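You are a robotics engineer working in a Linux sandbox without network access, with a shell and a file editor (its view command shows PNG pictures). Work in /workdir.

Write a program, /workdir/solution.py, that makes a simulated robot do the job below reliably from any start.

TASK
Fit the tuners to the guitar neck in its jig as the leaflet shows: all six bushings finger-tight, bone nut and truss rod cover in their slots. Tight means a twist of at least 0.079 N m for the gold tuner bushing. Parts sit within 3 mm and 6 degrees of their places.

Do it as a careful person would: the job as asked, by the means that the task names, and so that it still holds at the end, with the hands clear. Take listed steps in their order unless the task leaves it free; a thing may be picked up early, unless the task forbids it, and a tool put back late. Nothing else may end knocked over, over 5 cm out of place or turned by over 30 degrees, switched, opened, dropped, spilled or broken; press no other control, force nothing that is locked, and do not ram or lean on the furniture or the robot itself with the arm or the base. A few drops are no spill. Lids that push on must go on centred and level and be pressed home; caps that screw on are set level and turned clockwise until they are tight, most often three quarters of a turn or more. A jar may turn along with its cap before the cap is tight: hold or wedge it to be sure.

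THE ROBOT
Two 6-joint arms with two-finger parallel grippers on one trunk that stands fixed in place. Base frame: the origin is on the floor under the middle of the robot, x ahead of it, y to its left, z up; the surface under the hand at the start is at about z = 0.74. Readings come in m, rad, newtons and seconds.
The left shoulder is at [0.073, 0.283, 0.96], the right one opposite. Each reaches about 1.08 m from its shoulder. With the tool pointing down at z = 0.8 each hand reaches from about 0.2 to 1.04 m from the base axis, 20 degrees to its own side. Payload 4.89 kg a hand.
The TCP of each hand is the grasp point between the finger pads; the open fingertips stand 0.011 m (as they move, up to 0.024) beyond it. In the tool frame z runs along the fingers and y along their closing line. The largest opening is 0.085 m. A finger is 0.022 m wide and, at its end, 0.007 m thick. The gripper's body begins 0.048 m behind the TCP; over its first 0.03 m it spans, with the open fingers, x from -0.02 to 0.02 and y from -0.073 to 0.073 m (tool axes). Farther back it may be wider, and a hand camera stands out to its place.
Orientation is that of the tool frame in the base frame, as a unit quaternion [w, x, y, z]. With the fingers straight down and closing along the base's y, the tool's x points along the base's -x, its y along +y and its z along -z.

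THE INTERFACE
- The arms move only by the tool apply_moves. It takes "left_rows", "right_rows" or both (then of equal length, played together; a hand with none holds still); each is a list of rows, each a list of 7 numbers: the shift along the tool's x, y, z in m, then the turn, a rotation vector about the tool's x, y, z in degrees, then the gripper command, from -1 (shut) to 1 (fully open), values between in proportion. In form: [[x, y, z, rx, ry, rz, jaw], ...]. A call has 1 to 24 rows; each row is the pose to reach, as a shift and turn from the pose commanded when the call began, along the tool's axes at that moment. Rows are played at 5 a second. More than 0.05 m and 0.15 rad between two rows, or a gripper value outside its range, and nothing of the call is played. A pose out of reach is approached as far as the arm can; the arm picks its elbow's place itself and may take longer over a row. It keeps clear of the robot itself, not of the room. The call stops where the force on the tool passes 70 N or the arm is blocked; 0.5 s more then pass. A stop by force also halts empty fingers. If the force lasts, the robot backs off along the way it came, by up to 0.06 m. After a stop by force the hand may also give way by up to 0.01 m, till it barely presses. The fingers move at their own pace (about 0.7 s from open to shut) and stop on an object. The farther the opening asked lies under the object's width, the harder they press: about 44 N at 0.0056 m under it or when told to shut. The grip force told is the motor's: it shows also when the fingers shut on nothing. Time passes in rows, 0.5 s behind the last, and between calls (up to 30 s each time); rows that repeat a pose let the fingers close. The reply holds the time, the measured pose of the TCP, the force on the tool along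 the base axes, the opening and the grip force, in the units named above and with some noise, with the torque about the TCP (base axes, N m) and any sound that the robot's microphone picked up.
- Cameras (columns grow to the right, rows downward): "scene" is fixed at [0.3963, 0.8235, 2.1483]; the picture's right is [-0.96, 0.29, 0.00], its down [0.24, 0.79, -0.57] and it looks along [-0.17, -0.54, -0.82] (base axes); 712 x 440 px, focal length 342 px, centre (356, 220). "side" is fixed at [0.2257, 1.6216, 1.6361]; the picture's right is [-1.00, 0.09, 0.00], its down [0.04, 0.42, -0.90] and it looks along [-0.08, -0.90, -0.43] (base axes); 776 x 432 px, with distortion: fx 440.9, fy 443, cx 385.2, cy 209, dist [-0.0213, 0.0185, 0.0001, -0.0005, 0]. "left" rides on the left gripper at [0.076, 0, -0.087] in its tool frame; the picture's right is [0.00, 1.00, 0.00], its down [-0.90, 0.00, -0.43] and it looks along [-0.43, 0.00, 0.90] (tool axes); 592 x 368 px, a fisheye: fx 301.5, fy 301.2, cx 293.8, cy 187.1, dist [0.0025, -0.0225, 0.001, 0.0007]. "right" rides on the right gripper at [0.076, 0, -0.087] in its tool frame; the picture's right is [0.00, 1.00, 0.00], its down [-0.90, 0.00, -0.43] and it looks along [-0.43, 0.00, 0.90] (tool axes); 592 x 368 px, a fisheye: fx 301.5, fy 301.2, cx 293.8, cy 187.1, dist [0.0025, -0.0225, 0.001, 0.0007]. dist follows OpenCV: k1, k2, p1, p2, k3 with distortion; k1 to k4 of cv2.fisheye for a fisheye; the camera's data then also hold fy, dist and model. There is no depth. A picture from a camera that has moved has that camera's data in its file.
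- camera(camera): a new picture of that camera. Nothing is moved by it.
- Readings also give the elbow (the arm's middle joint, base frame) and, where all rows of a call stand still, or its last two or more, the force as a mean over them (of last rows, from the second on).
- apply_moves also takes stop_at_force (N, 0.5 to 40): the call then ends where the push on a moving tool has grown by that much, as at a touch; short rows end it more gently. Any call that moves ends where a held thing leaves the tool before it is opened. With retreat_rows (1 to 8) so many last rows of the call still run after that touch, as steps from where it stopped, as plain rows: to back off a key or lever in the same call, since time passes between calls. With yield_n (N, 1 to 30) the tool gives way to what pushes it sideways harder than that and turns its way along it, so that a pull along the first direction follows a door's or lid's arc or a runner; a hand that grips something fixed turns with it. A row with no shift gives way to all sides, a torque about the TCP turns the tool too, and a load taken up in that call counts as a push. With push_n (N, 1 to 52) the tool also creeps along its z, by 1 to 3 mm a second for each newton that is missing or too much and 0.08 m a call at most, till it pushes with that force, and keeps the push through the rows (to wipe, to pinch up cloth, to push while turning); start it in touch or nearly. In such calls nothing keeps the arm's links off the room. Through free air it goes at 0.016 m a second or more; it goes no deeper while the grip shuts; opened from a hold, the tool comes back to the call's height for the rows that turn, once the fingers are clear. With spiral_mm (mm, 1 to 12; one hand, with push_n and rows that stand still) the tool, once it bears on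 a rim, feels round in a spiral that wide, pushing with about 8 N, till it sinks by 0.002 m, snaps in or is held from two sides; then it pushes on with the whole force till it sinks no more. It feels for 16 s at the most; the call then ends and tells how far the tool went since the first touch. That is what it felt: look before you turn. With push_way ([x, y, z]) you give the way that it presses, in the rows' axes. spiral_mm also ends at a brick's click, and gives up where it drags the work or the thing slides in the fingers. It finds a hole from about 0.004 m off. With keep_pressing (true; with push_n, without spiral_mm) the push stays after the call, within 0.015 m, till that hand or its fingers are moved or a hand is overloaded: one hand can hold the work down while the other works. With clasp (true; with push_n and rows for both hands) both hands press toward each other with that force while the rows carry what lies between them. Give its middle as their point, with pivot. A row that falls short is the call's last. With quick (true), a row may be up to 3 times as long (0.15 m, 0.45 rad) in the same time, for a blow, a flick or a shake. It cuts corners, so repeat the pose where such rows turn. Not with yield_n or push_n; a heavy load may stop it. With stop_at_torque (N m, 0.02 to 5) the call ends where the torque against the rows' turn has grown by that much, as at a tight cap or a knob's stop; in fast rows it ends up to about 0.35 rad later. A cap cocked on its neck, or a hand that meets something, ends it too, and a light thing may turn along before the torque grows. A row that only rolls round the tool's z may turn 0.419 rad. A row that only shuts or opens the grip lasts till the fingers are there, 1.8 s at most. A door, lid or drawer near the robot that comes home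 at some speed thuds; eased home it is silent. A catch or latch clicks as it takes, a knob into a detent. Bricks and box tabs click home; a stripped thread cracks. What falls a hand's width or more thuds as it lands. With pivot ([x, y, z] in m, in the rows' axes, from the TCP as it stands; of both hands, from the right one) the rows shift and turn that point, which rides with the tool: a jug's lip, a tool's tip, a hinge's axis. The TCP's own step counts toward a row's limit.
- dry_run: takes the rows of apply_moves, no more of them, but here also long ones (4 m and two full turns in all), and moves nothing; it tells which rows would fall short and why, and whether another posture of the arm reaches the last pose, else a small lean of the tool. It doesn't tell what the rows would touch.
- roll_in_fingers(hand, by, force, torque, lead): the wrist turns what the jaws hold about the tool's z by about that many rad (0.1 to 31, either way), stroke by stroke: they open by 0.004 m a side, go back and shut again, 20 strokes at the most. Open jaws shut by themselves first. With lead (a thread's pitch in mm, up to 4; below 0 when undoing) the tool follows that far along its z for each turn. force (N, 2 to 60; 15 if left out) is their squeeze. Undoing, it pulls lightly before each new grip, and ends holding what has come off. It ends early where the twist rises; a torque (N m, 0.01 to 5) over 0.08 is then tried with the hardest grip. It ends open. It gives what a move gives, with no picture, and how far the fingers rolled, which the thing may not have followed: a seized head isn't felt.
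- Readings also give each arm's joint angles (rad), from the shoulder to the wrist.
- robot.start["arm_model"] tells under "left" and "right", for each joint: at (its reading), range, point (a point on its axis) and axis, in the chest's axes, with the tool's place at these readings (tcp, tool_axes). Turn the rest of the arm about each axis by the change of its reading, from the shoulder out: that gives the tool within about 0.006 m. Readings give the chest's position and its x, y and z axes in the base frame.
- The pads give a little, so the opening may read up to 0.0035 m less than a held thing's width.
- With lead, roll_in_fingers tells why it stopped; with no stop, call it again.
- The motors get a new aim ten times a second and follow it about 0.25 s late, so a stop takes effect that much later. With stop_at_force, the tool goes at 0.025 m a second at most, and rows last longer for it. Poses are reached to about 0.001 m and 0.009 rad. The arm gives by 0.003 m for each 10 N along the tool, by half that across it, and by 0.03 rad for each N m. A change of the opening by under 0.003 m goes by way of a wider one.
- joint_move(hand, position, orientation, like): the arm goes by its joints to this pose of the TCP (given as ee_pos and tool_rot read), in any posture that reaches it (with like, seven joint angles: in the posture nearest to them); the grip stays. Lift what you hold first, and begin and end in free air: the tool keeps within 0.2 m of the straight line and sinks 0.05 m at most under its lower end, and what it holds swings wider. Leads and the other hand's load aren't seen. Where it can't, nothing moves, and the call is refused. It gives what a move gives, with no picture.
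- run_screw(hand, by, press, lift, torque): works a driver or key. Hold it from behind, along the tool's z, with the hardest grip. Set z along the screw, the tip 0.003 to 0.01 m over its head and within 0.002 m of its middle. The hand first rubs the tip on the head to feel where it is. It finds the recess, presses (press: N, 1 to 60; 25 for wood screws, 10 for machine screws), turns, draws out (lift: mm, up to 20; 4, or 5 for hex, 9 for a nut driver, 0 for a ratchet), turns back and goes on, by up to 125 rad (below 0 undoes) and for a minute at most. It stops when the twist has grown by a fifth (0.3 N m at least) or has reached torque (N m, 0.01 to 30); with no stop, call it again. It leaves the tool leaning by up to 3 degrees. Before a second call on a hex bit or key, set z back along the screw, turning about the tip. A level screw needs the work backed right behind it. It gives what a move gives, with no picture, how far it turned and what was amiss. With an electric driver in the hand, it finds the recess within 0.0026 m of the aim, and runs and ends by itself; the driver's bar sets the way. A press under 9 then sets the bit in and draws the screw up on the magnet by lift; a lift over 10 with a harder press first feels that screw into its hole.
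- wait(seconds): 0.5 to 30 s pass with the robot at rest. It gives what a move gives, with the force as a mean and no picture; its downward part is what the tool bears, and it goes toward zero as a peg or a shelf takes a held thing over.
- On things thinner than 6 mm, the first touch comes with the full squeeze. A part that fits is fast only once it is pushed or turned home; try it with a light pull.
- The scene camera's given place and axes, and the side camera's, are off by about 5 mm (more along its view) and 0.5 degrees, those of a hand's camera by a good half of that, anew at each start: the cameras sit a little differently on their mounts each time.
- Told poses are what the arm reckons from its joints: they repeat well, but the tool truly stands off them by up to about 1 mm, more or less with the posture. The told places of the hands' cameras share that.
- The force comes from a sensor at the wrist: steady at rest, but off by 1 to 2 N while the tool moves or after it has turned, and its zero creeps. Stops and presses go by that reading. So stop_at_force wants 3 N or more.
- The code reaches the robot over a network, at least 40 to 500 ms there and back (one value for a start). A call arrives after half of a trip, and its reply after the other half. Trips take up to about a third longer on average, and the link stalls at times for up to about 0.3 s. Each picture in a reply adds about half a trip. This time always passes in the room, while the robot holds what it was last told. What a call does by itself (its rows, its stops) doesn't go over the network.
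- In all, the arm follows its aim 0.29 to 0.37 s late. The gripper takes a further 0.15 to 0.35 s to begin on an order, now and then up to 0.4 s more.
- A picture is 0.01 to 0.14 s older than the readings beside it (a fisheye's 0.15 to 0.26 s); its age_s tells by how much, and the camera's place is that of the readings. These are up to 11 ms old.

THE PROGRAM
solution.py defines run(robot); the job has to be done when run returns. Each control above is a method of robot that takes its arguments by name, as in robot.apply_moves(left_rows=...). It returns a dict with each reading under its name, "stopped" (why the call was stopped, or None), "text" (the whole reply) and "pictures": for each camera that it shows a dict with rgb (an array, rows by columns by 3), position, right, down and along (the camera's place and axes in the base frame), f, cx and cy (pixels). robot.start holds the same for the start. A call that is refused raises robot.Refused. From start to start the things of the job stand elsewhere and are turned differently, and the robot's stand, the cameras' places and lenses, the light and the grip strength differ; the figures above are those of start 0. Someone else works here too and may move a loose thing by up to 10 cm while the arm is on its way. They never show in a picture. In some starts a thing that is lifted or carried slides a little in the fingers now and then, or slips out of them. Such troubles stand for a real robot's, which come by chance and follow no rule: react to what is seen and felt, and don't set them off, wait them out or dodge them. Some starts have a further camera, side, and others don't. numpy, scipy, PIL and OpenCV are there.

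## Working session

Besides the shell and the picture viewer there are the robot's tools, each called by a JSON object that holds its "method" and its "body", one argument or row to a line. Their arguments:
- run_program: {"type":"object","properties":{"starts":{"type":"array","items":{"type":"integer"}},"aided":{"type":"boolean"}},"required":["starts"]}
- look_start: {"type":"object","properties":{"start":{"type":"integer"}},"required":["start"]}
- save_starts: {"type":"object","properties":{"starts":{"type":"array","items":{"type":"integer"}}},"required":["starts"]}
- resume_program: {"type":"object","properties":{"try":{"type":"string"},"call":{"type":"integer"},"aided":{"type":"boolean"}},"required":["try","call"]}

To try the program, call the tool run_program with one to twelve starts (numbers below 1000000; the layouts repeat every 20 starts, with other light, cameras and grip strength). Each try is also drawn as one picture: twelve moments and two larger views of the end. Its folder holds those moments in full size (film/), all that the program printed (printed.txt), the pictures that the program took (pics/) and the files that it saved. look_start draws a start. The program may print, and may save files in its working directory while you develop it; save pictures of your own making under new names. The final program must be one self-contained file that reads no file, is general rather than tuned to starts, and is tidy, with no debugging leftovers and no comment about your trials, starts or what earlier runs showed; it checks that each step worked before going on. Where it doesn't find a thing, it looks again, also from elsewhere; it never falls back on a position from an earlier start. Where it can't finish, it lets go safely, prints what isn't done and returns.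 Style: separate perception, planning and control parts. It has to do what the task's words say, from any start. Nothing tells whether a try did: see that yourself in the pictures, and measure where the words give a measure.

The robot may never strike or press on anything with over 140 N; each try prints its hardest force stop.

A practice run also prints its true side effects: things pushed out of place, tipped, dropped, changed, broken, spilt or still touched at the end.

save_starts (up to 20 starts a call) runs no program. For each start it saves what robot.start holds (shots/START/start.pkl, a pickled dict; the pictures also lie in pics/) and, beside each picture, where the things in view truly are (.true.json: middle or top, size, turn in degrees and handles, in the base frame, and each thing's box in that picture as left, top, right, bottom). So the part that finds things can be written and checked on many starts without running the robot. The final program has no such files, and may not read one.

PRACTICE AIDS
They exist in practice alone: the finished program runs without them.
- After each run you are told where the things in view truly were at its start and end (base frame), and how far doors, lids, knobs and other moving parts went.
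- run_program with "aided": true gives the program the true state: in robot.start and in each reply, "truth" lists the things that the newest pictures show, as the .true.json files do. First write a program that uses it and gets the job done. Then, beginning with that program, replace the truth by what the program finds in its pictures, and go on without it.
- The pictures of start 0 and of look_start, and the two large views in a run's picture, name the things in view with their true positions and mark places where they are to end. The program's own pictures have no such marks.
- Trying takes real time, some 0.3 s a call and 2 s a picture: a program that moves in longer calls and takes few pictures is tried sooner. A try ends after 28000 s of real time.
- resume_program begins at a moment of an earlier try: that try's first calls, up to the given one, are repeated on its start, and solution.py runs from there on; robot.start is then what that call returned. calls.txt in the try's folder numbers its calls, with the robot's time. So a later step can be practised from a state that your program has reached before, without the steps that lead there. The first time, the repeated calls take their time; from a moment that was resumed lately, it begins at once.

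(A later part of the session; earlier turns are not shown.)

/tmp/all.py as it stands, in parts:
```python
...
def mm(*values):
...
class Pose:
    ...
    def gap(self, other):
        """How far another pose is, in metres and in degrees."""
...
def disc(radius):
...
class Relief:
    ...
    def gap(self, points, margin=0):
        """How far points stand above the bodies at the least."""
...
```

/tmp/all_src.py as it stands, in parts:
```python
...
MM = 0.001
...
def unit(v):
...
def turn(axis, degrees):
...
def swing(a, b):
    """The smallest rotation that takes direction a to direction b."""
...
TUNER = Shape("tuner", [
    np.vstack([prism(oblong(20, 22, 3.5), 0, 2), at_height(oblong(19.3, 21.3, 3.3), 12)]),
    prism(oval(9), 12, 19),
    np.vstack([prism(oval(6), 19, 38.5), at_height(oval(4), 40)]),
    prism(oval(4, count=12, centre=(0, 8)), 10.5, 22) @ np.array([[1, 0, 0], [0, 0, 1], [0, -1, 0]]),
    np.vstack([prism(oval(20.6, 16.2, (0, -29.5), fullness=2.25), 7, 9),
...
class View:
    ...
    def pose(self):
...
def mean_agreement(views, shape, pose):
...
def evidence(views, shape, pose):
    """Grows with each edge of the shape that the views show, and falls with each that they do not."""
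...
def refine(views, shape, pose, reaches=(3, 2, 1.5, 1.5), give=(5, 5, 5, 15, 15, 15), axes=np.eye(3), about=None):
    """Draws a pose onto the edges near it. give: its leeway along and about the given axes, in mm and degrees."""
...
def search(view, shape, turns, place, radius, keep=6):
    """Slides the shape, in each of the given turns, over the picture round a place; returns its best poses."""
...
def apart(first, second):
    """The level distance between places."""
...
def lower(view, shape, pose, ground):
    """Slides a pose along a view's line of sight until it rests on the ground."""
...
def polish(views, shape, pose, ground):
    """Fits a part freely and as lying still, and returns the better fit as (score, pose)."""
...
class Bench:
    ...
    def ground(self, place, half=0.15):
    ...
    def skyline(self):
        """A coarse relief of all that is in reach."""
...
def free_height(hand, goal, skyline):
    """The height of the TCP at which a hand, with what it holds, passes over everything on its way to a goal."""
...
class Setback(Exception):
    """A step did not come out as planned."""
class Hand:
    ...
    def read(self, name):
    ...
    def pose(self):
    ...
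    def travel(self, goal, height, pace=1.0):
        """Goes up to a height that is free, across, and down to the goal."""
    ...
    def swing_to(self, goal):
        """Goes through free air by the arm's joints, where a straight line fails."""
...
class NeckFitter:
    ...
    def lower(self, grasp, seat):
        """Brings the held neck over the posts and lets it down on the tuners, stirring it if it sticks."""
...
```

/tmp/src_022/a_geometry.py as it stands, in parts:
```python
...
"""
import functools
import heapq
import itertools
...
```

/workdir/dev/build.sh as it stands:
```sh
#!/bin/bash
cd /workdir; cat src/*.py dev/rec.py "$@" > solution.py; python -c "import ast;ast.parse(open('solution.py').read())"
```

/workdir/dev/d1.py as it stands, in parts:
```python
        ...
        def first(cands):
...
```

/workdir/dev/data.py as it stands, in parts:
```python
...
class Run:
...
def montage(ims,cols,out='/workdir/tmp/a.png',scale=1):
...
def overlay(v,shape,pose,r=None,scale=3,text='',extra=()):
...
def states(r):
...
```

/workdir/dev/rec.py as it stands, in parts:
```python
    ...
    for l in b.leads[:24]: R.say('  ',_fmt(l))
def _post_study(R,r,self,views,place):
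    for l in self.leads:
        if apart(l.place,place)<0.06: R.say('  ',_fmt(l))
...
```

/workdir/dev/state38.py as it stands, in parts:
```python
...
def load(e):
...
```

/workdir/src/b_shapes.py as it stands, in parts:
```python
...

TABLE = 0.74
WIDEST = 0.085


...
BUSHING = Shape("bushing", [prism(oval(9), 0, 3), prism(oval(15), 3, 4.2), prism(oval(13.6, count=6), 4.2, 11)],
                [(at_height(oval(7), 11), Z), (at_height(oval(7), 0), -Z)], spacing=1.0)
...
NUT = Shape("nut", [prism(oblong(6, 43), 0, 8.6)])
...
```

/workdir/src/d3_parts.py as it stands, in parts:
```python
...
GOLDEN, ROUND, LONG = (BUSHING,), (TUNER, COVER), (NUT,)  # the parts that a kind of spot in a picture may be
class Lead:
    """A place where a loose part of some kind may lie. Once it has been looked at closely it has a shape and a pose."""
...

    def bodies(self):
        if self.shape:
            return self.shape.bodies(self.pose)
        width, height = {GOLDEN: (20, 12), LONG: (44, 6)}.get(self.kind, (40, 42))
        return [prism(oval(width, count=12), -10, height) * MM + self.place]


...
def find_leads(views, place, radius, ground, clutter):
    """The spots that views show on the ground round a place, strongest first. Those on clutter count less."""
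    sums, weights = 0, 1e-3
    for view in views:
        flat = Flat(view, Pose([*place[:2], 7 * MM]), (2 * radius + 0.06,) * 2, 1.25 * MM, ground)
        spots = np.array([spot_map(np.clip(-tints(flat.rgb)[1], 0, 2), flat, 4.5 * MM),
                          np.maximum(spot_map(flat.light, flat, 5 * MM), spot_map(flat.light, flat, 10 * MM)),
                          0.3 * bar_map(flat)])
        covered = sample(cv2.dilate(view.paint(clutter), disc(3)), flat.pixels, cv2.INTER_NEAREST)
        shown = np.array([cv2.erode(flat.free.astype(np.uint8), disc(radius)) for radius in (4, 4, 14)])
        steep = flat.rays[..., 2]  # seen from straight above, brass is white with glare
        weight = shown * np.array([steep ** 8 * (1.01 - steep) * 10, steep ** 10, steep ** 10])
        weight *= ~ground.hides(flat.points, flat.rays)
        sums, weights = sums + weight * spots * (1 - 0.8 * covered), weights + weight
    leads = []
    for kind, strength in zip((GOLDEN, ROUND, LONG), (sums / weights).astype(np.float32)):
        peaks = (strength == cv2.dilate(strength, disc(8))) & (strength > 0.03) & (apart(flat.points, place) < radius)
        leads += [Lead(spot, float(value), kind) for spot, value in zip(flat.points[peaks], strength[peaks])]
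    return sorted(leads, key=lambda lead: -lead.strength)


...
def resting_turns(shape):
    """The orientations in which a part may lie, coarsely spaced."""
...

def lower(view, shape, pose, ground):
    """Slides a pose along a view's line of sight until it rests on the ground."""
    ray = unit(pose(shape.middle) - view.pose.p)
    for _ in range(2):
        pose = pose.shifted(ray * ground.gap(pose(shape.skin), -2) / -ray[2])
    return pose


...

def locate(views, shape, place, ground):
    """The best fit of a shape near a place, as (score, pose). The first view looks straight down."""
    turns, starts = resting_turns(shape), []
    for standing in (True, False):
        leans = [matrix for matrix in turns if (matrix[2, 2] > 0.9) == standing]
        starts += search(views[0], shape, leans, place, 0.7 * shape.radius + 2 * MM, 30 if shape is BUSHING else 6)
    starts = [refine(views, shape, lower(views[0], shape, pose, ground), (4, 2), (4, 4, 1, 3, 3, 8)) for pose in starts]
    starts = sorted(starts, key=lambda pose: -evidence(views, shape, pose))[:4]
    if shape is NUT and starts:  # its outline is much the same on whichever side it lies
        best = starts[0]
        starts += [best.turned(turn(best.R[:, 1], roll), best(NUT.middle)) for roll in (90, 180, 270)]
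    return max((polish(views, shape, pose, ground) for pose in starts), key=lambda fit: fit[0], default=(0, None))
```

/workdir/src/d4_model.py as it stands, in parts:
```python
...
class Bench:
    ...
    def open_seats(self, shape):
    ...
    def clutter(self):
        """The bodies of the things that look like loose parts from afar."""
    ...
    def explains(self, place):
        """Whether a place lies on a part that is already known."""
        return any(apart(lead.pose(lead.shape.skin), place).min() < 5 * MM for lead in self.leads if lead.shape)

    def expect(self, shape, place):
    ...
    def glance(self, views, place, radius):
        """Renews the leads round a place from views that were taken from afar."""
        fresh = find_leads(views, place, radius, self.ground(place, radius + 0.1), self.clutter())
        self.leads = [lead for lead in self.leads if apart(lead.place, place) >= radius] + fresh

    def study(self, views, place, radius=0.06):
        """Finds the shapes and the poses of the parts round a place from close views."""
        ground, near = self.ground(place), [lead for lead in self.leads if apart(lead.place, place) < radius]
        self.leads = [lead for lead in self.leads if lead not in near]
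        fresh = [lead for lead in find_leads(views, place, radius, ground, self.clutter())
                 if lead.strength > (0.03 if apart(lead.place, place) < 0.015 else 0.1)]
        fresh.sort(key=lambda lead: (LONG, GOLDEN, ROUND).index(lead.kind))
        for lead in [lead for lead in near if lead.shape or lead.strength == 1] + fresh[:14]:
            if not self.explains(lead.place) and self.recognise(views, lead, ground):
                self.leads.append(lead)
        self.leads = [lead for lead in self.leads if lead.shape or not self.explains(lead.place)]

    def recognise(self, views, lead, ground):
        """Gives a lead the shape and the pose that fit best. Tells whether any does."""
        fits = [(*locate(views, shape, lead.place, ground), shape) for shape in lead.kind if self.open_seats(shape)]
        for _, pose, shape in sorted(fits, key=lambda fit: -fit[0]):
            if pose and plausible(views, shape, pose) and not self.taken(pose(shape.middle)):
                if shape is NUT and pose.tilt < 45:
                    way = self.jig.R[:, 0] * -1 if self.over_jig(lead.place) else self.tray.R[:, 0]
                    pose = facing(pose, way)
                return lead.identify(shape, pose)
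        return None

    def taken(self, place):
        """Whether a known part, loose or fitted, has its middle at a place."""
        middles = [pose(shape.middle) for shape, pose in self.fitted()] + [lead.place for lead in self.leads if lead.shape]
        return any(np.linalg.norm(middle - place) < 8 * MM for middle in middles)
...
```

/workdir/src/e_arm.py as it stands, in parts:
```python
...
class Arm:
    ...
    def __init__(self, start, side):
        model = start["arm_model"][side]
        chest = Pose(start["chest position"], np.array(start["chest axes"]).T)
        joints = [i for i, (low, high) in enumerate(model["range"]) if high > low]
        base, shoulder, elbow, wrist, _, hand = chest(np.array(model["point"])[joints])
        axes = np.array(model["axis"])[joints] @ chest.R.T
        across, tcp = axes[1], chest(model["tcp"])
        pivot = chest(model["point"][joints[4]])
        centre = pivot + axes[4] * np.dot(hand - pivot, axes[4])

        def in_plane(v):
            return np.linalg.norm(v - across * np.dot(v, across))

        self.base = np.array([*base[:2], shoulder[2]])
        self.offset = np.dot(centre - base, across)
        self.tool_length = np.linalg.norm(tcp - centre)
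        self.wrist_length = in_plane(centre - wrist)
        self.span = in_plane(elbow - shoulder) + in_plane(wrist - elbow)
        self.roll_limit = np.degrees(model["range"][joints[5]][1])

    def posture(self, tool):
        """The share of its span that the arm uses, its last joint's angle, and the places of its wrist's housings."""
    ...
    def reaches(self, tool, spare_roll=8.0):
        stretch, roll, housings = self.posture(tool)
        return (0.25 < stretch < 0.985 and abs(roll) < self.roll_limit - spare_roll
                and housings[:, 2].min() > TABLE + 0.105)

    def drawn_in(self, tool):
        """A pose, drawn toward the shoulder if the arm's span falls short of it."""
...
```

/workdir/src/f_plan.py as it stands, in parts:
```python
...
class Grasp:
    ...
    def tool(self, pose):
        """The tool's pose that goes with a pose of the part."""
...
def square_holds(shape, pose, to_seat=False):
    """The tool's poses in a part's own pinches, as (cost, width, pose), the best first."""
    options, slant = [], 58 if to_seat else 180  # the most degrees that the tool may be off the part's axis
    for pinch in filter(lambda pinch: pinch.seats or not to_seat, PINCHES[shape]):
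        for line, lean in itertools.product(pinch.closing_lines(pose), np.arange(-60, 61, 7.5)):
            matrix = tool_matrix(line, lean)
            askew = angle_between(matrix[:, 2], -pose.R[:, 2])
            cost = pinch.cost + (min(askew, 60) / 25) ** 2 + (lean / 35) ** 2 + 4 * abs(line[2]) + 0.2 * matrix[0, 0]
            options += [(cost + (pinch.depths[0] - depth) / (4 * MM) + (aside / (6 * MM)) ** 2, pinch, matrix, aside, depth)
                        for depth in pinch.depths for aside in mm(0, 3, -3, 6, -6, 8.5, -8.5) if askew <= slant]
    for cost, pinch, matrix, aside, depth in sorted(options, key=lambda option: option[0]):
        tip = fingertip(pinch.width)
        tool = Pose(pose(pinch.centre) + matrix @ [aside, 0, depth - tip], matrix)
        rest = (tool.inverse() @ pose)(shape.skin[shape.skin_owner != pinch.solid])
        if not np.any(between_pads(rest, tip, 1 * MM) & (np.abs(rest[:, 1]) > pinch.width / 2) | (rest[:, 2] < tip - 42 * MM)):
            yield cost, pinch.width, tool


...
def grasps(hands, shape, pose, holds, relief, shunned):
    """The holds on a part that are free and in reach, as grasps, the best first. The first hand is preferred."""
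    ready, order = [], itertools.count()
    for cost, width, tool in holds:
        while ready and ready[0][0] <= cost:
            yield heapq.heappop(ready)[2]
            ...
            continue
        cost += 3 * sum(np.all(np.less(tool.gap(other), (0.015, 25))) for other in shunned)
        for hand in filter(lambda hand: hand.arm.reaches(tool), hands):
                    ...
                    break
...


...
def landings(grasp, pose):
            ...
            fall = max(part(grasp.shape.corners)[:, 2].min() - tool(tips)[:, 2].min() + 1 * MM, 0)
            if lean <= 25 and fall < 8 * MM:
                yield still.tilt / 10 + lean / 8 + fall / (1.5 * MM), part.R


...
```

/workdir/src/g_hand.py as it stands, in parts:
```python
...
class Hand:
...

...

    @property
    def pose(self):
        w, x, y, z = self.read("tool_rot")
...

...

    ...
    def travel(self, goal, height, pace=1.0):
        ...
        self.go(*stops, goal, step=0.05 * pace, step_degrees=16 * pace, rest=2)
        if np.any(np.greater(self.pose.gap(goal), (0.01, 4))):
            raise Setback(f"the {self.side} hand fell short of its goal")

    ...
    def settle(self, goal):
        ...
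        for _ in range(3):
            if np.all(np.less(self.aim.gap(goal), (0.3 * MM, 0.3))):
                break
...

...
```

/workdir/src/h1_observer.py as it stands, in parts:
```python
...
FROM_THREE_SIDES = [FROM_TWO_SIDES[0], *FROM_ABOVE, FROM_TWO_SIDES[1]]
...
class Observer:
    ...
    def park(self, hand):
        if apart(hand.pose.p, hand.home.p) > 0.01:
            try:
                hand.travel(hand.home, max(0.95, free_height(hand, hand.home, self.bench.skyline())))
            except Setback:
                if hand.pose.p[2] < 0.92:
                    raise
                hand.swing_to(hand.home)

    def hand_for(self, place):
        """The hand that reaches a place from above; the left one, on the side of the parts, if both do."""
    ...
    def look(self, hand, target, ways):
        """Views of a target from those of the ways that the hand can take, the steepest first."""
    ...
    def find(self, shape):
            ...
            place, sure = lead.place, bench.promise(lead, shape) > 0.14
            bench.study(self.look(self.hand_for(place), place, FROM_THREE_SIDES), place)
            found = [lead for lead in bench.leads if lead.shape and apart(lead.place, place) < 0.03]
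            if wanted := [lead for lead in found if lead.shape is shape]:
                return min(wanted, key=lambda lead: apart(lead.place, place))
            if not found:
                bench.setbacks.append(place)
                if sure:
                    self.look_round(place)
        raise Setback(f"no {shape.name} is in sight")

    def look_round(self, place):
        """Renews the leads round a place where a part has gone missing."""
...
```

```bash
cd /workdir && python - <<'E'
import json,glob
for s in (0,1,5):
    T=json.load(open(glob.glob(f'shots/{s}/pics/*scene.true.json')[0]))
    T=T if isinstance(T,list) else T.get('things',T)
    for t in T:
        if not any(k in t['name'] for k in('tuner','bushing')) or 'jig' in t['name']: print(s,t['name'],t.get('centre') or t.get('top'),t.get('size'),t.get('yaw'))
E
grep -n "closed to" -B22 runs/024_start24/trace.txt | grep -v "camera\|plausible\|< locate" | cut -c1-260 | head -60
```

```text
0 maple guitar neck [0.624, -0.249, 0.776] [0.642, 0.075, 0.025] -92.0
0 slotted bone nut [0.614, 0.223, 0.758] [0.006, 0.043, 0.009] 0.0
0 cream truss rod cover [0.787, 0.319, 0.745] [0.038, 0.024, 0.01] 58.0
0 neck board [0.624, -0.255, 0.752] [0.67, 0.09, 0.024] -92.0
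0 tuner jig [0.8, -0.262, 0.768] [0.67, 0.124, 0.056] -90.0
1 maple guitar neck [0.519, -0.209, 0.776] [0.642, 0.075, 0.025] -90.0
1 slotted bone nut [0.514, 0.273, 0.758] [0.006, 0.043, 0.009] 0.0
1 cream truss rod cover [0.461, 0.19, 0.745] [0.038, 0.024, 0.01] -17.0
1 neck board [0.518, -0.215, 0.752] [0.67, 0.09, 0.024] -90.0
5 maple guitar neck [0.562, -0.33, 0.776] [0.642, 0.075, 0.025] -92.0
5 slotted bone nut [0.514, 0.173, 0.758] [0.006, 0.043, 0.009] 0.0
5 cream truss rod cover [0.56, 0.257, 0.745] [0.038, 0.024, 0.01] 178.0
804- 1225.1 #391       . apply_moves left 10 {'quick': True} p [0.8196 0.2789 0.8213] F [-0.2, 1.4, 0.0] o 0.0848 
806- 1227.5 #393       . apply_moves left 6 {'quick': True} p [0.8654 0.2814 0.8208] F [-0.1, 0.5, 0.2] o 0.0848 
808- 1229.9 #395       . apply_moves left 6 {'quick': True} p [0.829  0.2997 0.8215] F [0.2, -1.1, 0.4] o 0.0848 
810- 1229.9 #396       > study [V, V, V], [0.8154 0.2933 0.747 ]
813- 1229.9 #396          Lead(bushing P([0.8121 0.2937 0.7432] yaw 99.8 tilt 46.0) s0.22 bushing)
814- 1229.9 #396     < find  = Lead(bushing P([0.8121 0.2937 0.7432] yaw 99.8 tilt 46.0) s0.22 bushing) cpu 0.7
815- 1229.9 #396       middle [0.816  0.2929 0.7471] TRUTH ['gold tuner bushing [0.817 0.293 0.747] yaw -86.0 tilt 47']
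816- 1229.9 #396     < plan_handling _, [left, right], Lead(bushing P([0.8121 0.2937 0.7432] yaw 99.8 tilt 46.0) s0.22 bushing), [] = [Grasp(left bushing held [16.4432  0.     22.8177] z[-0.99 -0.   -0.12] w11.8 o16.8 c11.32), P([0.69   0.2566 0.7812] yaw 111.
817- 1229.9 #396     > pick Grasp(left bushing held [16.4432  0.     22.8177] z[-0.99 -0.   -0.12] w11.8 o16.8 c11.32), Lead(bushing P([0.8121 0.2937 0.7432] yaw 99.8 tilt 46.0) s0.22 bushing)
818- 1234.4 #397       . apply_moves left 11 {'quick': True} p [0.7928 0.3061 0.7992] F [-0.1, 0.1, 0.9] o 0.0168 
820- 1236.2 #399       . apply_moves left 3  p [0.8025 0.302  0.7849] F [-0.2, 0.3, 0.7] o 0.0168 
821- 1239.1 #400       . apply_moves left 10 {'stop_at_force': 5} p [0.8117 0.2963 0.7712] F [-0.5, 0.0, -0.1] o 0.0168 
822- 1240.8 #401       . apply_moves left 2  p [0.8115 0.2972 0.7753] F [-3.4, -0.2, 7.8] o 0.0069 
823- 1240.8 #401       > let_go 0.0168
824- 1242.6 #402         . apply_moves left 2  p [0.8116 0.2973 0.7755] F [-0.2, -0.8, -0.3] o 0.0168 
825- 1244.5 #403         . apply_moves left 5  p [0.7923 0.3062 0.7987] F [-0.3, -0.4, -0.3] o 0.0168 
826: 1244.5 #403     ! pick the fingers closed to 6.9 mm at a bushing
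827: 1244.5 #403   ! fetch the fingers closed to 6.9 mm at a bushing
--
832- 1249.2 #405       . apply_moves left 2  p [0.814  0.289  0.8378] F [0.1, 0.6, -0.2] o 0.0848 
834- 1251.7 #407       . apply_moves left 6 {'quick': True} p [0.864  0.2813 0.8397] F [0.1, -0.4, -0.9] o 0.0848 
836- 1254.0 #409       . apply_moves left 6 {'quick': True} p [0.8203 0.2916 0.8379] F [0.1, -1.8, -1.2] o 0.0848 
838- 1254.0 #410       > study [V, V, V], [0.816  0.2929 0.7471]
841- 1254.0 #410          Lead(bushing P([0.8126 0.2934 0.7432] yaw 99.1 tilt 46.0) s0.22 bushing)
842- 1254.0 #410     < find  = Lead(bushing P([0.8126 0.2934 0.7432] yaw 99.1 tilt 46.0) s0.22 bushing) cpu 0.7
843- 1254.0 #410       middle [0.8164 0.2925 0.747 ] TRUTH ['gold tuner bushing [0.817 0.292 0.747] yaw -87.0 tilt 47']
844- 1254.0 #410     < plan_handling _, [left, right], Lead(bushing P([0.8126 0.2934 0.7432] yaw 99.1 tilt 46.0) s0.22 bushing), [P([0.8118 0.2972 0.7712] yaw -35.7 tilt 142.1)] = [Grasp(left bushing held [16.4448  0.     22.8049] z[-0.99 -0.   -0.12] w11.8 o1
845- 1254.0 #410     > pick Grasp(left bushing held [16.4448  0.     22.8049] z[-0.99 -0.   -0.12] w11.8 o16.8 c14.25), Lead(bushing P([0.8126 0.2934 0.7432] yaw 99.1 tilt 46.0) s0.22 bushing)
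846- 1258.2 #411       . apply_moves left 9 {'quick': True} p [0.7936 0.3054 0.7988] F [0.0, -0.2, 0.2] o 0.0164 
848- 1260.0 #413       . apply_moves left 3  p [0.8026 0.3011 0.7852] F [-0.3, -0.5, 0.1] o 0.0164 
849- 1262.8 #414       . apply_moves left 10 {'stop_at_force': 5} p [0.8121 0.2957 0.7715] F [0.1, -0.4, -0.2] o 0.0164 
850- 1264.5 #415       . apply_moves left 2  p [0.8117 0.2963 0.7757] F [-1.9, 1.0, 7.7] o 0.0069 
851- 1264.5 #415       > let_go 0.0168
852- 1266.5 #416         . apply_moves left 2  p [0.8118 0.2963 0.7757] F [0.0, -0.1, -0.3] o 0.0168 
853- 1268.3 #417         . apply_moves left 5  p [0.7923 0.3048 0.7985] F [0.5, -0.1, -0.4] o 0.0168 
854: 1268.3 #417     ! pick the fingers closed to 6.9 mm at a bushing
855: 1268.3 #417   ! fetch the fingers closed to 6.9 mm at a bushing
```

```bash
cd /workdir && sed -n 205,232p runs/024_start37/trace.txt | cut -c1-220; grep -n "> study\|> look_round\|> sweep\|middle\|< find" runs/024_start37/trace.txt | sed -n 1,70p | cut -c1-200
```

```text
  134.1 #89      > measure_jig left
  134.1 #89        jig P([ 0.6497 -0.0559  0.7738] yaw 90.0 tilt 0.0)
  134.1 #89      > pick Grasp(left tuner held [-0.0001  0.     45.3907] z[ 0.  0. -1.] w6.0 o18.0 c-0.20), Lead(tuner P([0.8018 0.2307 0.7401] yaw -68.9 tilt 0.0) s0.21 tuner)
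  138.2 #90        . apply_moves left 9 {'quick': True} p [0.8014 0.2307 0.8204] F [1.1, 2.1, -1.4] o 0.0179 
  138.2 #91        . camera left view 38
  139.7 #92        . apply_moves left 3  p [0.8022 0.2306 0.8032] F [1.5, 2.1, -1.5] o 0.0179 
  142.5 #93        . apply_moves left 10 {'stop_at_force': 5} p [0.8023 0.2306 0.7853] F [-0.1, 0.2, 0.1] o 0.0179 
  144.0 #94        . apply_moves left 2  p [0.8023 0.2306 0.7852] F [-0.1, 0.3, 0.1] o 0.0060 
  146.8 #95        . apply_moves left 10 {'stop_at_force': 4} p [0.8021 0.2305 0.8015] F [-0.1, -0.6, -0.7] o 0.0060 
  146.8 #95      > insert Grasp(left tuner held [ 0.2132  0.     45.3907] z[ 0.  0. -1.] w6.0 o18.0 c-0.20)
  149.9 #96        . apply_moves left 20  p [0.7105 0.0597 0.8453] F [0.7, 1.2, -0.9] o 0.0000 stopped in row 13 (left hand): the held thing left the tool; the commanded pose is now the measured one stopped in row 13 (le
  149.9 #96      ! insert the left hand was stopped: stopped in row 13 (left hand): the held thing left the tool; the commanded pose is now the measured one
  149.9 #96    ! fetch the left hand was stopped: stopped in row 13 (left hand): the held thing left the tool; the commanded pose is now the measured one
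  149.9 #96    CHECKPOINT 96 {'tuner': (1, 0), 'bushing': (0, 0), 'nut': (0, 0), 'cover': (0, 0)}
  149.9 #96    > recover Grasp(left tuner held [ 0.2132  0.     45.3907] z[ 0.  0. -1.] w6.0 o18.0 c-0.20)
  149.9 #96      > let_go 0.0140
  151.5 #97        . apply_moves left 2  p [0.71   0.0597 0.847 ] F [0.1, 0.5, -0.6] o 0.0140 
  153.2 #98        . apply_moves left 5  p [0.7099 0.0598 0.8816] F [0.1, 0.6, -0.7] o 0.0140 
  153.2 #98      > look_round [0.6972 0.0576 0.8199]
  154.8 #99        . apply_moves left 4 {'quick': True} p [0.6905 0.0585 0.965 ] F [0.9, 2.1, -1.1] o 0.0140 
  156.7 #100       . apply_moves left 2  p [0.6906 0.0584 0.9649] F [0.9, 2.0, -1.0] o 0.0851 
  156.7 #101       . camera left view 39
  158.4 #102       . apply_moves left 4 {'quick': True} p [0.6486 0.082  0.9373] F [1.2, 3.0, 0.5] o 0.0851 
  158.4 #103       . camera left view 40
  158.4 #103   CHECKPOINT 103 {'tuner': (1, 0), 'bushing': (0, 0), 'nut': (0, 0), 'cover': (0, 0)}
  158.4 #103   > fetch tuner
  158.4 #103     > find tuner
  160.9 #104       . apply_moves left 6 {'quick': True} p [0.7168 0.0828 0.8323] F [1.4, 5.5, 0.1] o 0.0851 
8:    4.3 #3       > sweep 
41:   25.4 #20      < find_neck  = P([ 0.5147 -0.1479  0.7787] yaw 84.8 tilt 0.3) cpu 2.0
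113:   78.0 #55        > study [V, V, V], [0.7161 0.0982 0.757 ]
132:   87.8 #61        > study [V, V, V], [0.639 0.064 0.77 ]
139:   87.8 #61      < find  = Lead(tuner P([0.6302 0.0738 0.7504] yaw 40.5 tilt 1.4) s0.11 tuner) cpu 4.1
140:   87.8 #61        middle [0.6384 0.0638 0.7706] TRUTH ['tuner [0.639 0.064 0.77 ] yaw 41.0 tilt 0']
195:  134.1 #89        > study [V, V, V], [0.7761 0.2219 0.747 ]
202:  134.1 #89      < find  = Lead(tuner P([0.8018 0.2307 0.7401] yaw -68.9 tilt 0.0) s0.21 tuner) cpu 1.4
203:  134.1 #89        middle [0.7894 0.2259 0.7601] TRUTH ['tuner [0.79  0.227 0.76 ] yaw -69.0 tilt 0']
223:  153.2 #98      > look_round [0.6972 0.0576 0.8199]
238:  165.1 #109       > study [V, V, V], [0.7159 0.0988 0.757 ]
258:  174.4 #115       > study [V, V, V], [0.6336 0.2494 0.747 ]
267:  174.4 #115     < find  = Lead(tuner P([0.6606 0.242  0.7401] yaw -104.1 tilt 0.0) s0.25 tuner) cpu 3.9
268:  174.4 #115       middle [0.6477 0.2452 0.7601] TRUTH ['tuner [0.648 0.245 0.76 ] yaw -104.0 tilt 0']
324:  224.5 #144       > study [V, V, V], [0.8447 0.1101 0.747 ]
334:  224.5 #144     < find  = Lead(tuner P([0.8188 0.0956 0.7401] yaw 120.5 tilt 0.0) s0.20 tuner) cpu 1.6
335:  224.5 #144       middle [0.8302 0.1023 0.7601] TRUTH ['tuner [0.83  0.103 0.76 ] yaw 121.0 tilt 0']
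376:  264.1 #166       > study [V, V, V], [0.5048 0.2669 0.747 ]
385:  264.1 #166     < find  = Lead(tuner P([0.4882 0.2421 0.7404] yaw 147.9 tilt 1.0) s0.21 tuner) cpu 1.4
386:  264.1 #166       middle [0.4949 0.2534 0.7606] TRUTH ['tuner [0.495 0.253 0.76 ] yaw 148.0 tilt 0']
427:  304.1 #188       > study [V, V, V], [0.7847 0.1051 0.747 ]
438:  304.1 #188       > look_round [0.7847 0.1051 0.747 ]
449:  316.5 #198       > study [V, V, V], [0.7147 0.0988 0.757 ]
469:  325.8 #204       > study [V, V, V], [0.7711 0.0907 0.7539]
487:  325.8 #204       > look_round [0.7711 0.0907 0.7539]
498:  339.1 #214       > study [V, V, V], [0.7148 0.0994 0.757 ]
518:  348.4 #220       > study [V, V, V], [0.7711 0.0905 0.7538]
536:  348.4 #220       > look_round [0.7711 0.0905 0.7538]
547:  361.9 #230       > study [V, V, V], [0.7148 0.0992 0.757 ]
561:  361.9 #230       > sweep 
583:  395.9 #250       > study [V, V, V], [0.7161 0.0982 0.757 ]
603:  405.5 #256       > study [V, V, V], [ 0.7811 -0.0131  0.747 ]
612:  405.5 #256     < find  = Lead(tuner P([ 0.752  -0.0049  0.7402] yaw 78.6 tilt 0.0) s0.23 tuner) cpu 23.4
613:  405.5 #256       middle [ 0.7651 -0.0076  0.7602] TRUTH ['tuner [ 0.765 -0.007  0.76 ] yaw 79.0 tilt 0']
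658:  452.6 #282       > study [V, V, V], [0.4636 0.1882 0.757 ]
671:  460.9 #288       > study [V, V, V], [ 0.3048 -0.0606  0.747 ]
672:  460.9 #288       > look_round [ 0.3048 -0.0606  0.747 ]
683:  471.5 #298       > study [V, V, V], [0.3036 0.1544 0.747 ]
684:  471.5 #298       > look_round [0.3036 0.1544 0.747 ]
695:  482.4 #308       > study [V, V, V], [0.4661 0.1544 0.757 ]
713:  491.4 #314       > study [V, V, V], [0.4573 0.0832 0.757 ]
723:  498.9 #320       > study [V, V, V], [0.7713 0.0905 0.7539]
741:  498.9 #320       > look_round [0.7713 0.0905 0.7539]
746:  506.1 #324       > sweep 
768:  538.5 #344       > study [V, V, V], [0.7161 0.0994 0.757 ]
788:  548.3 #350       > study [V, V, V], [0.4648 0.1569 0.757 ]
806:  557.6 #356       > study [V, V, V], [ 0.5223 -0.2481  0.7905]
821:  565.1 #360       > study [V, V], [0.2373 0.1482 0.747 ]
828:  571.6 #366       > study [V, V, V], [0.4611 0.0819 0.757 ]
844:  581.3 #372       > study [V, V, V], [0.8636 0.1582 0.747 ]
848:  581.3 #372       > sweep 
870:  615.0 #392       > study [V, V, V], [0.7161 0.0982 0.757 ]
890:  624.6 #398       > study [V, V, V], [0.4636 0.1882 0.757 ]
903:  632.8 #404       > study [V, V, V], [ 0.4198 -0.0231  0.747 ]
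913:  640.5 #410       > study [V, V, V], [0.4561 0.1107 0.764 ]
933:  650.1 #416       > study [V, V, V], [ 0.6186 -0.0018  0.7804]
946:  658.9 #422       > study [V, V, V], [ 0.4848 -0.0718  0.7592]
```

```bash
cd /workdir && cat > /tmp/t7.py <<'E'
exec(open('/workdir/dev/data.py').read())
r=Run('runs/024_start37'); S=states(r)
def view_set(call):
    i=[k for k,v in enumerate(r.views) if v.d['call']==call][0]; return r.views[i-2:i+1]
def any_turns(n=80,step=18):
    k=np.arange(n)+0.5; z=1-2*k/n; a=k*np.pi*(3-5**.5)
    ups=np.column_stack([np.sqrt(1-z*z)*np.cos(a),np.sqrt(1-z*z)*np.sin(a),z])
    return [turn(Z,y)@swing(u,Z) for u in ups for y in range(0,360,step)]
ims=[]
for call,place in ((188,[0.7847,0.1051,0.747]),(204,[0.7711,0.0907,0.7539]),(109,[0.7159,0.0988,0.757]),(282,[0.4636,0.1882,0.757]),(308,[0.4661,0.1544,0.757]),(314,[0.4573,0.0832,0.757]),(356,[0.5223,-0.2481,0.7905])):
    place=np.array(place); V=sorted(view_set(call),key=lambda v:-unit(v.pose.p-place)[2]); b=S[max(n for n in S if n<=call)]; ground=b.ground(place)
    print(call,[ (t['name'],t['centre'],t['yaw'],t['tilt']) for t in V[0].truth if apart(t['centre'],place)<0.04])
    for n,step in ((60,24),(100,18)):
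        t0=time.time(); shape=TUNER
        starts=search(V[0],shape,any_turns(n,step),place,0.7*shape.radius+2*MM,24)
        t1=time.time()
        starts=[refine(V,shape,lower(V[0],shape,p,ground),(5,4,2),(4,4,4,12,12,12)) for p in starts]
        starts=sorted(starts,key=lambda p:-evidence(V,shape,p))[:4]
        sc,p=max((polish(V,shape,p,ground) for p in starts),key=lambda f:f[0])
        print('  ',n,step,'score %.0f'%sc,p(shape.middle),'tilt %.0f'%p.tilt,'agree %.2f'%mean_agreement(V,shape,p),'t %.1f %.1f'%(t1-t0,time.time()-t1))
    ims+=[overlay(v,shape,p,scale=2,text=str(call)) for v in V[:2]]
montage(ims[:8],4)
E
python /tmp/t7.py
```

```text
188 [('tuner', [0.771, 0.092, 0.752], 156.0, 110)]
   60 24 score 317 [0.77  0.091 0.753] tilt 109 agree 0.55 t 0.9 0.5
   100 18 score 315 [0.77  0.091 0.753] tilt 109 agree 0.54 t 1.9 0.5
204 [('tuner', [0.771, 0.092, 0.752], 156.0, 110)]
   60 24 score 261 [0.77  0.09  0.753] tilt 109 agree 0.51 t 1.0 0.5
   100 18 score 261 [0.771 0.09  0.753] tilt 109 agree 0.51 t 1.9 0.5
109 [('cream truss rod cover', [0.717, 0.097, 0.755], -54.0, 0)]
   60 24 score -132 [0.717 0.105 0.76 ] tilt 130 agree 0.17 t 0.9 0.4
   100 18 score -106 [0.717 0.088 0.762] tilt 105 agree 0.18 t 2.0 0.4
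282 [('slotted bone nut', [0.464, 0.173, 0.758], 0.0, 0)]
   60 24 score -40 [0.475 0.175 0.766] tilt 81 agree 0.27 t 1.0 0.5
   100 18 score -42 [0.477 0.196 0.76 ] tilt 88 agree 0.26 t 2.2 0.4
308 [('slotted bone nut', [0.464, 0.173, 0.758], 0.0, 0)]
   60 24 score -69 [0.475 0.171 0.764] tilt 84 agree 0.24 t 1.0 0.5
   100 18 score -65 [0.46  0.184 0.766] tilt 110 agree 0.24 t 2.2 0.5
314 [('gold tuner bushing', [0.464, 0.081, 0.755], -20.0, 0)]
   60 24 score -78 [0.469 0.087 0.761] tilt 114 agree 0.22 t 1.0 0.5
   100 18 score -45 [0.465 0.087 0.763] tilt 102 agree 0.26 t 2.1 0.5
356 []
   60 24 score -78 [ 0.523 -0.237  0.803] tilt 90 agree 0.24 t 1.0 0.6
   100 18 score -72 [ 0.524 -0.238  0.791] tilt 106 agree 0.23 t 2.3 0.4
```

View /workdir/tmp/a.png

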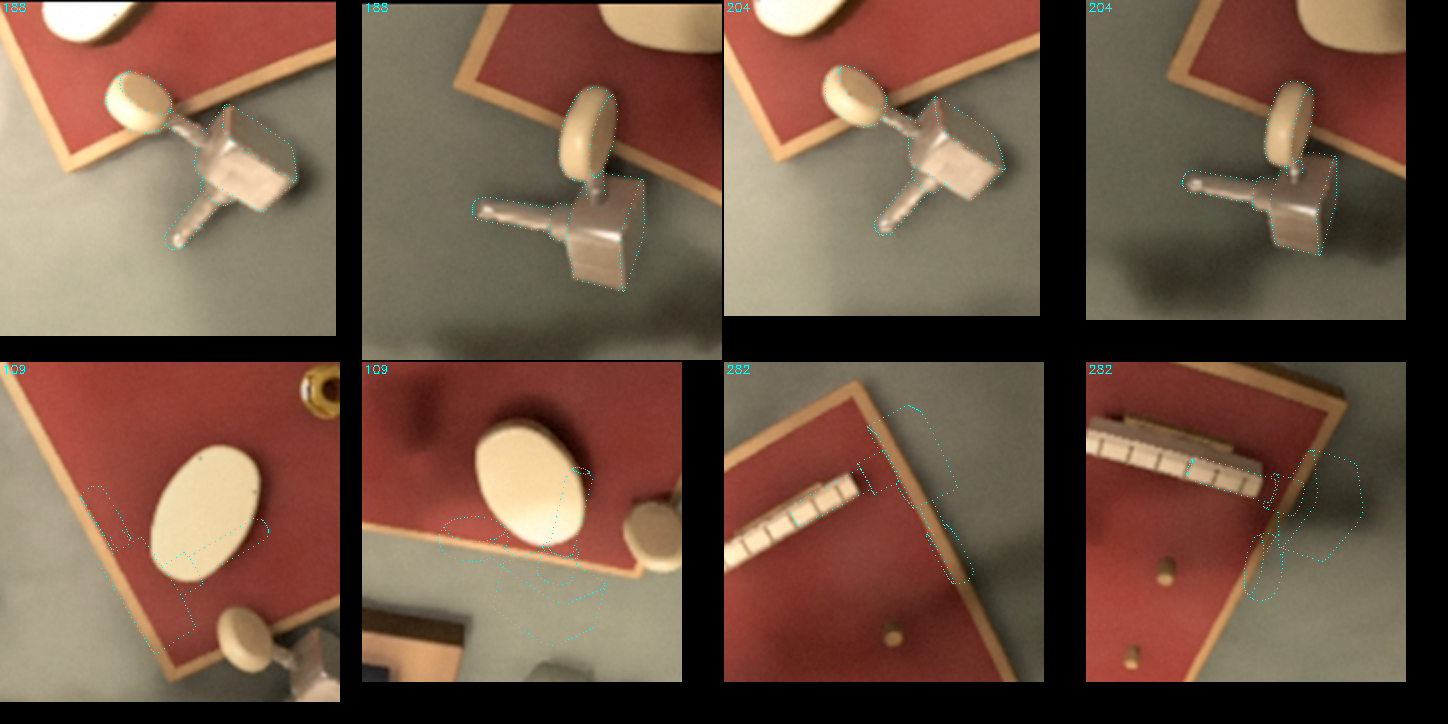

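```bash
cd /workdir && python - <<'E'
import re
def sub(f,a,b):
    s=open(f).read(); assert s.count(a)==1,(f,a,s.count(a)); open(f,'w').write(s.replace(a,b))
# wide search
sub('src/d3_parts.py','''def lower(view, shape, pose, ground):''','''def all_turns(count=70):
    """Orientations spread evenly over all that there are."""
    heights = np.linspace(1, -1, count)
    ups = [turn(Z, 137.5 * k) @ [np.sqrt(1 - height ** 2), 0, height] for k, height in enumerate(heights)]
    return [turn(Z, yaw) @ swing(up, Z) for up in ups for yaw in range(0, 360, 20)]


def lower(view, shape, pose, ground):''')
sub('src/d3_parts.py','''def locate(views, shape, place, ground):
    """The best fit of a shape near a place, as (score, pose). The first view looks straight down."""
    turns, starts = resting_turns(shape), []
    for standing in (True, False):
        leans = [matrix for matrix in turns if (matrix[2, 2] > 0.9) == standing]
        starts += search(views[0], shape, leans, place, 0.7 * shape.radius + 2 * MM, 30 if shape is BUSHING else 6)
    starts = [refine(views, shape, lower(views[0], shape, pose, ground), (4, 2), (4, 4, 1, 3, 3, 8)) for pose in starts]
    starts = sorted(starts, key=lambda pose: -evidence(views, shape, pose))[:4]
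''','''def locate(views, shape, place, ground, tumbled):
    """The best fit of a shape near a place, as (score, pose). One that has tumbled may lean in any way."""
    turns, starts = all_turns() if tumbled else resting_turns(shape), []
    for standing in (True, False):
        leans = [matrix for matrix in turns if (matrix[2, 2] > 0.9) == standing]
        starts += search(views[0], shape, leans, place, 0.7 * shape.radius + 2 * MM,
                         30 if shape is BUSHING or tumbled else 6)
    leeway = ((5, 4, 2), (4, 4, 4, 12, 12, 12)) if tumbled else ((4, 2), (4, 4, 1, 3, 3, 8))
    starts = [refine(views, shape, lower(views[0], shape, pose, ground), *leeway) for pose in starts]
    starts = sorted(starts, key=lambda pose: -evidence(views, shape, pose))[:4]
''')
sub('src/d3_parts.py','''    leads = []
    for kind, strength in zip((GOLDEN, ROUND, LONG), (sums / weights).astype(np.float32)):
        peaks = (strength == cv2.dilate(strength, disc(8))) & (strength > 0.03) & (apart(flat.points, place) < radius)
''','''    leads, within = [], (apart(flat.points, place) < radius) & (flat.points[..., 0] > NEAREST)
    for kind, strength in zip((GOLDEN, ROUND, LONG), (sums / weights).astype(np.float32)):
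        peaks = (strength == cv2.dilate(strength, disc(8))) & (strength > 0.03) & within
''')
sub('src/b_shapes.py','''TABLE = 0.74
WIDEST = 0.085
''','''TABLE = 0.74  # the height of the bench
NEAREST = 0.33  # how far ahead of the robot a thing on the bench lies at the least
WIDEST = 0.085  # the gripper's largest opening
''')
sub('src/d4_model.py','''        """Renews the leads round a place from views that were taken from afar."""
        fresh = find_leads(views, place, radius, self.ground(place, radius + 0.1), self.clutter())
        self.leads = [lead for lead in self.leads if apart(lead.place, place) >= radius] + fresh

    def study(self, views, place, radius=0.06):
        """Finds the shapes and the poses of the parts round a place from close views."""
''','''        """Renews the leads round a place from views from afar. Known parts stay known where these bear them out."""
        fresh = find_leads(views, place, radius, self.ground(place, radius + 0.1), self.clutter())
        self.leads = [lead for lead in self.leads if apart(lead.place, place) >= radius
                      or any(lead.covers(spot.place) for spot in fresh if spot.strength > 0.1)]
        self.leads += [lead for lead in fresh if not self.explains(lead.place)]

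    def study(self, views, place, wanted, radius=0.06):
        """Finds the shapes and the poses of the parts round a place from close views, the first of them from above."""
''')
sub('src/d4_model.py','''                self.leads.append(lead)
        self.leads = [lead for lead in self.leads if lead.shape or not self.explains(lead.place)]

    def recognise(self, views, lead, ground):
        """Gives a lead the shape and the pose that fit best. Tells whether any does."""
        fits = [(*locate(views, shape, lead.place, ground), shape) for shape in lead.kind if self.open_seats(shape)]
''','''                self.leads.append(lead)
        if not self.explains(place) and not any(lead.shape is wanted for lead in self.known_near(place)):
            self.leads += filter(None, [self.recognise(views, Lead(place, 1.0, (wanted,)), ground, tumbled=True)])
        self.leads = [lead for lead in self.leads if lead.shape or not self.explains(lead.place)]

    def known_near(self, place):
        """The leads round a place whose shapes are known, the nearest first."""
        return sorted((lead for lead in self.leads if lead.shape and apart(lead.place, place) < 0.03),
                      key=lambda lead: apart(lead.place, place))

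    def recognise(self, views, lead, ground, tumbled=False):
        """Gives a lead the shape and the pose that fit best and returns it; None if there is no such fit."""
        fits = [(*locate(views, shape, lead.place, ground, tumbled), shape)
                for shape in lead.kind if self.open_seats(shape)]
        if lead.shape:
            fits.append((*polish(views, lead.shape, lead.pose, ground), lead.shape))
''')
sub('src/d4_model.py','''        return any(apart(lead.pose(lead.shape.skin), place).min() < 5 * MM for lead in self.leads if lead.shape)
''','''        return any(lead.covers(place) for lead in self.leads)
''')
sub('src/d3_parts.py','''    def bodies(self):
        if self.shape:''','''    def covers(self, place):
        return bool(self.shape) and apart(self.pose(self.shape.skin), place).min() < 5 * MM

    def bodies(self):
        if self.shape:''')
sub('src/h1_observer.py','''            bench.study(self.look(self.hand_for(place), place, FROM_THREE_SIDES), place)
            found = [lead for lead in bench.leads if lead.shape and apart(lead.place, place) < 0.03]
            if wanted := [lead for lead in found if lead.shape is shape]:
                return min(wanted, key=lambda lead: apart(lead.place, place))
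            if not found:
                bench.setbacks.append(place)
                if sure:
                    self.look_round(place)
''','''            bench.setbacks.append(place)  # until the look has shown otherwise
            bench.study(self.look(self.hand_for(place), place, FROM_THREE_SIDES), place, shape)
            found = bench.known_near(place)
            if wanted := [lead for lead in found if lead.shape is shape]:
                bench.setbacks.pop()
                return wanted[0]
            if sure and not found:
                self.look_round(place)
''')
# balked goals
sub('src/e_arm.py','''        self.roll_limit = np.degrees(model["range"][joints[5]][1])
''','''        self.roll_limit = np.degrees(model["range"][joints[5]][1])
        self.balked = []  # poses that it has failed to get to, as where the robot's own body is in the way
''')
sub('src/e_arm.py','''                and housings[:, 2].min() > TABLE + 0.105)
''','''                and housings[:, 2].min() > TABLE + 0.105
                and not any(tool.near(other, 0.04, 14) for other in self.balked))
''')
sub('src/a_geometry.py','''    @property
    def yaw(self):''','''    def near(self, other, distance, degrees):
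        return np.linalg.norm(other.p - self.p) < distance and self.gap(other)[1] < degrees

    @property
    def yaw(self):''')
sub('src/g_hand.py','''        if np.any(np.greater(self.pose.gap(goal), (0.01, 4))):
''','''        if not self.pose.near(goal, 0.01, 4):
            self.arm.balked.append(goal)
''')
sub('src/g_hand.py','''            if np.all(np.less(self.aim.gap(goal), (0.3 * MM, 0.3))):''','''            if self.aim.near(goal, 0.3 * MM, 0.3):''')
sub('src/f_plan.py','''        cost += 3 * sum(np.all(np.less(tool.gap(other), (0.015, 25))) for other in shunned)''','''        cost += 3 * sum(tool.near(other, 0.015, 25) for other in shunned)''')
# nut landings, shallow side holds
sub('src/f_plan.py','''            if lean <= 25 and fall < 8 * MM:''','''            if lean <= (16 if grasp.shape is NUT else 25) and fall < 8 * MM:''')
sub('src/f_plan.py','''            options += [(cost + (pinch.depths[0] - depth) / (4 * MM) + (aside / (6 * MM)) ** 2, pinch, matrix, aside, depth)
                        for depth in pinch.depths for aside in mm(0, 3, -3, 6, -6, 8.5, -8.5) if askew <= slant]
''','''            for depth in pinch.depths if askew <= slant else ():
                shallow = (pinch.depths[0] - depth) / (4 * MM)
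                shallow += 3 * (shape is BUSHING and 50 < askew < 130 and depth < 3 * MM)  # it would be squeezed out
                options += [(cost + shallow + (aside / (6 * MM)) ** 2, pinch, matrix, aside, depth)
                            for aside in mm(0, 3, -3, 6, -6, 8.5, -8.5)]
''')
sub('dev/rec.py','def _post_study(R,r,self,views,place):','def _post_study(R,r,self,views,place,*a):')
E
cat src/*.py > /tmp/all.py; python /tmp/undef.py /tmp/all.py; grep -n "fell short" -B6 runs/024_start21/trace.txt | head -12 | cut -c1-420
```

```text
undefined set()
unused set()
attrs? set()
1485- 2363.8 #749          Lead(nut P([0.6898 0.2396 0.7531] yaw 50.6 tilt 90.0) s0.38 nut)
1486- 2363.8 #749     < find  = Lead(nut P([0.6898 0.2396 0.7531] yaw 50.6 tilt 90.0) s0.38 nut) cpu 0.4
1487- 2363.8 #749       middle [0.687  0.2363 0.7531] TRUTH ['slotted bone nut [0.686 0.237 0.753] yaw 51.0 tilt 90']
1488- 2363.8 #749     < plan_handling _, [left, right], Lead(nut P([0.6898 0.2396 0.7531] yaw 50.6 tilt 90.0) s0.38 nut), [] = [Grasp(left nut held [-6.35   -0.     27.5727] z[-0.5  -0.   -0.87] w43.0 o55.0 c10.77), P([0.6994 0.2007 0.7758] yaw 131.7 tilt 165.0)] cpu 1.0
1489- 2363.8 #749     > pick Grasp(left nut held [-6.35   -0.     27.5727] z[-0.5  -0.   -0.87] w43.0 o55.0 c10.77), Lead(nut P([0.6898 0.2396 0.7531] yaw 50.6 tilt 90.0) s0.38 nut)
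1490- 2369.1 #750       . apply_moves left 19 {'quick': True} p [0.6581 0.2012 0.8434] F [-2.9, 0.5, -0.5] o 0.0551  left hand out of reach, approached as far as the arm can: row 14 (row 14: the arm would meet the robot's body; short by 0.002 m and 0.07 rad)
1491: 2369.1 #750     ! pick the left hand fell short of its goal
1492: 2369.1 #750   ! fetch the left hand fell short of its goal
--
1506- 2378.5 #757          Lead(nut P([0.6897 0.2396 0.7532] yaw -129.4 tilt 90.0) s0.38 nut)
1507- 2378.5 #757     < find  = Lead(nut P([0.6897 0.2396 0.7532] yaw -129.4 tilt 90.0) s0.38 nut) cpu 0.4
1508- 2378.5 #757       middle [0.687  0.2363 0.7532] TRUTH ['slotted bone nut [0.686 0.237 0.753] yaw 51.0 tilt 90']
```

```bash
cd /workdir && python - <<'E'
def sub(f,a,b):
    s=open(f).read(); assert s.count(a)==1,(f,a,s.count(a)); open(f,'w').write(s.replace(a,b))
sub('src/h1_observer.py','''        if apart(hand.pose.p, hand.home.p) > 0.01:
            try:
                hand.travel(hand.home, max(0.95, free_height(hand, hand.home, self.bench.skyline())))
            except Setback:
                if hand.pose.p[2] < 0.92:
                    raise
                hand.swing_to(hand.home)
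''','''        """Takes a hand to its side of the bench: by a high way, or else by a low one, or else by its joints."""
        for least in (0.95, TABLE):
            with contextlib.suppress(Setback):
                if apart(hand.pose.p, hand.home.p) > 0.01:
                    hand.travel(hand.home, max(least, free_height(hand, hand.home, self.bench.skyline())))
                return
        if hand.pose.p[2] < 0.92:
            raise Setback(f"the {hand.side} hand cannot get out of the way")
        hand.swing_to(hand.home)
''')
sub('src/a_geometry.py','import functools\n','import contextlib\nimport functools\n')
E
awk 'length>120 {print FILENAME": "FNR": "$0}' src/*.py
```

```text
src/b_shapes.py: 158: FRETBOARD = Shape("fretboard", [np.vstack([box((-103.4,), (-22, 22), (5.3, 10.5)), box((-571,), (-29, 29), (5.3, 10.5))])],
src/b_shapes.py: 159:                   [(at_height(oblong(1.8, 42, centre=(648 * 2 ** (-fret / 12) - 751.4, 0)), 11), Z) for fret in range(1, 13)],
src/b_shapes.py: 170:                       *(prism(oval(5, centre=(x, y), count=8), 0, 8) for x in (-92, -46) for y in (-46, 0, 46))], spacing=50)
src/d2_bench.py: 122:             fine = [(line[2] - line[0]) / (2 * (2 * line[1] - line[0] - line[2]) + 1e-9) for line in (near[1], near[:, 1])]
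src/d2_bench.py: 159:     neck = refine(views, FRETBOARD, neck, (10, 8, 6, 4, 2, 1.5, 1.5), (0.5, 0.01, 0.01, 0.01, 1, 1), neck.R, np.zeros(3))
src/d4_model.py: 157:         middles = [pose(shape.middle) for shape, pose in self.fitted()] + [lead.place for lead in self.leads if lead.shape]
src/f_plan.py: 103:         if not np.any(between_pads(rest, tip, 1 * MM) & (np.abs(rest[:, 1]) > pinch.width / 2) | (rest[:, 2] < tip - 42 * MM)):
src/f_plan.py: 119:             offset = np.linalg.norm(np.maximum(np.maximum(first.min(0) - second.max(0), second.min(0) - first.max(0)), 0))
src/f_plan.py: 134:         tips = box(mm(*range(-11, 12, 2)), np.outer((-1, 1), width / 2 + mm(-1.5, 1, 3.5, 6)).ravel(), (fingertip(width),))
src/f_plan.py: 245:     """What to do with a part: (grasp, None) to fit it, (grasp, the tool's pose) to put it on the tray first, or None."""
src/g_hand.py: 64:             if last.gap(self.pose)[0] < 3 * MM:  # the joints move in small steps, so only half of a miss is taken as real
src/g_hand.py: 116:         """Turns a bushing along its thread by up to an angle, stroke by stroke. Tells whether the torque was reached."""
```

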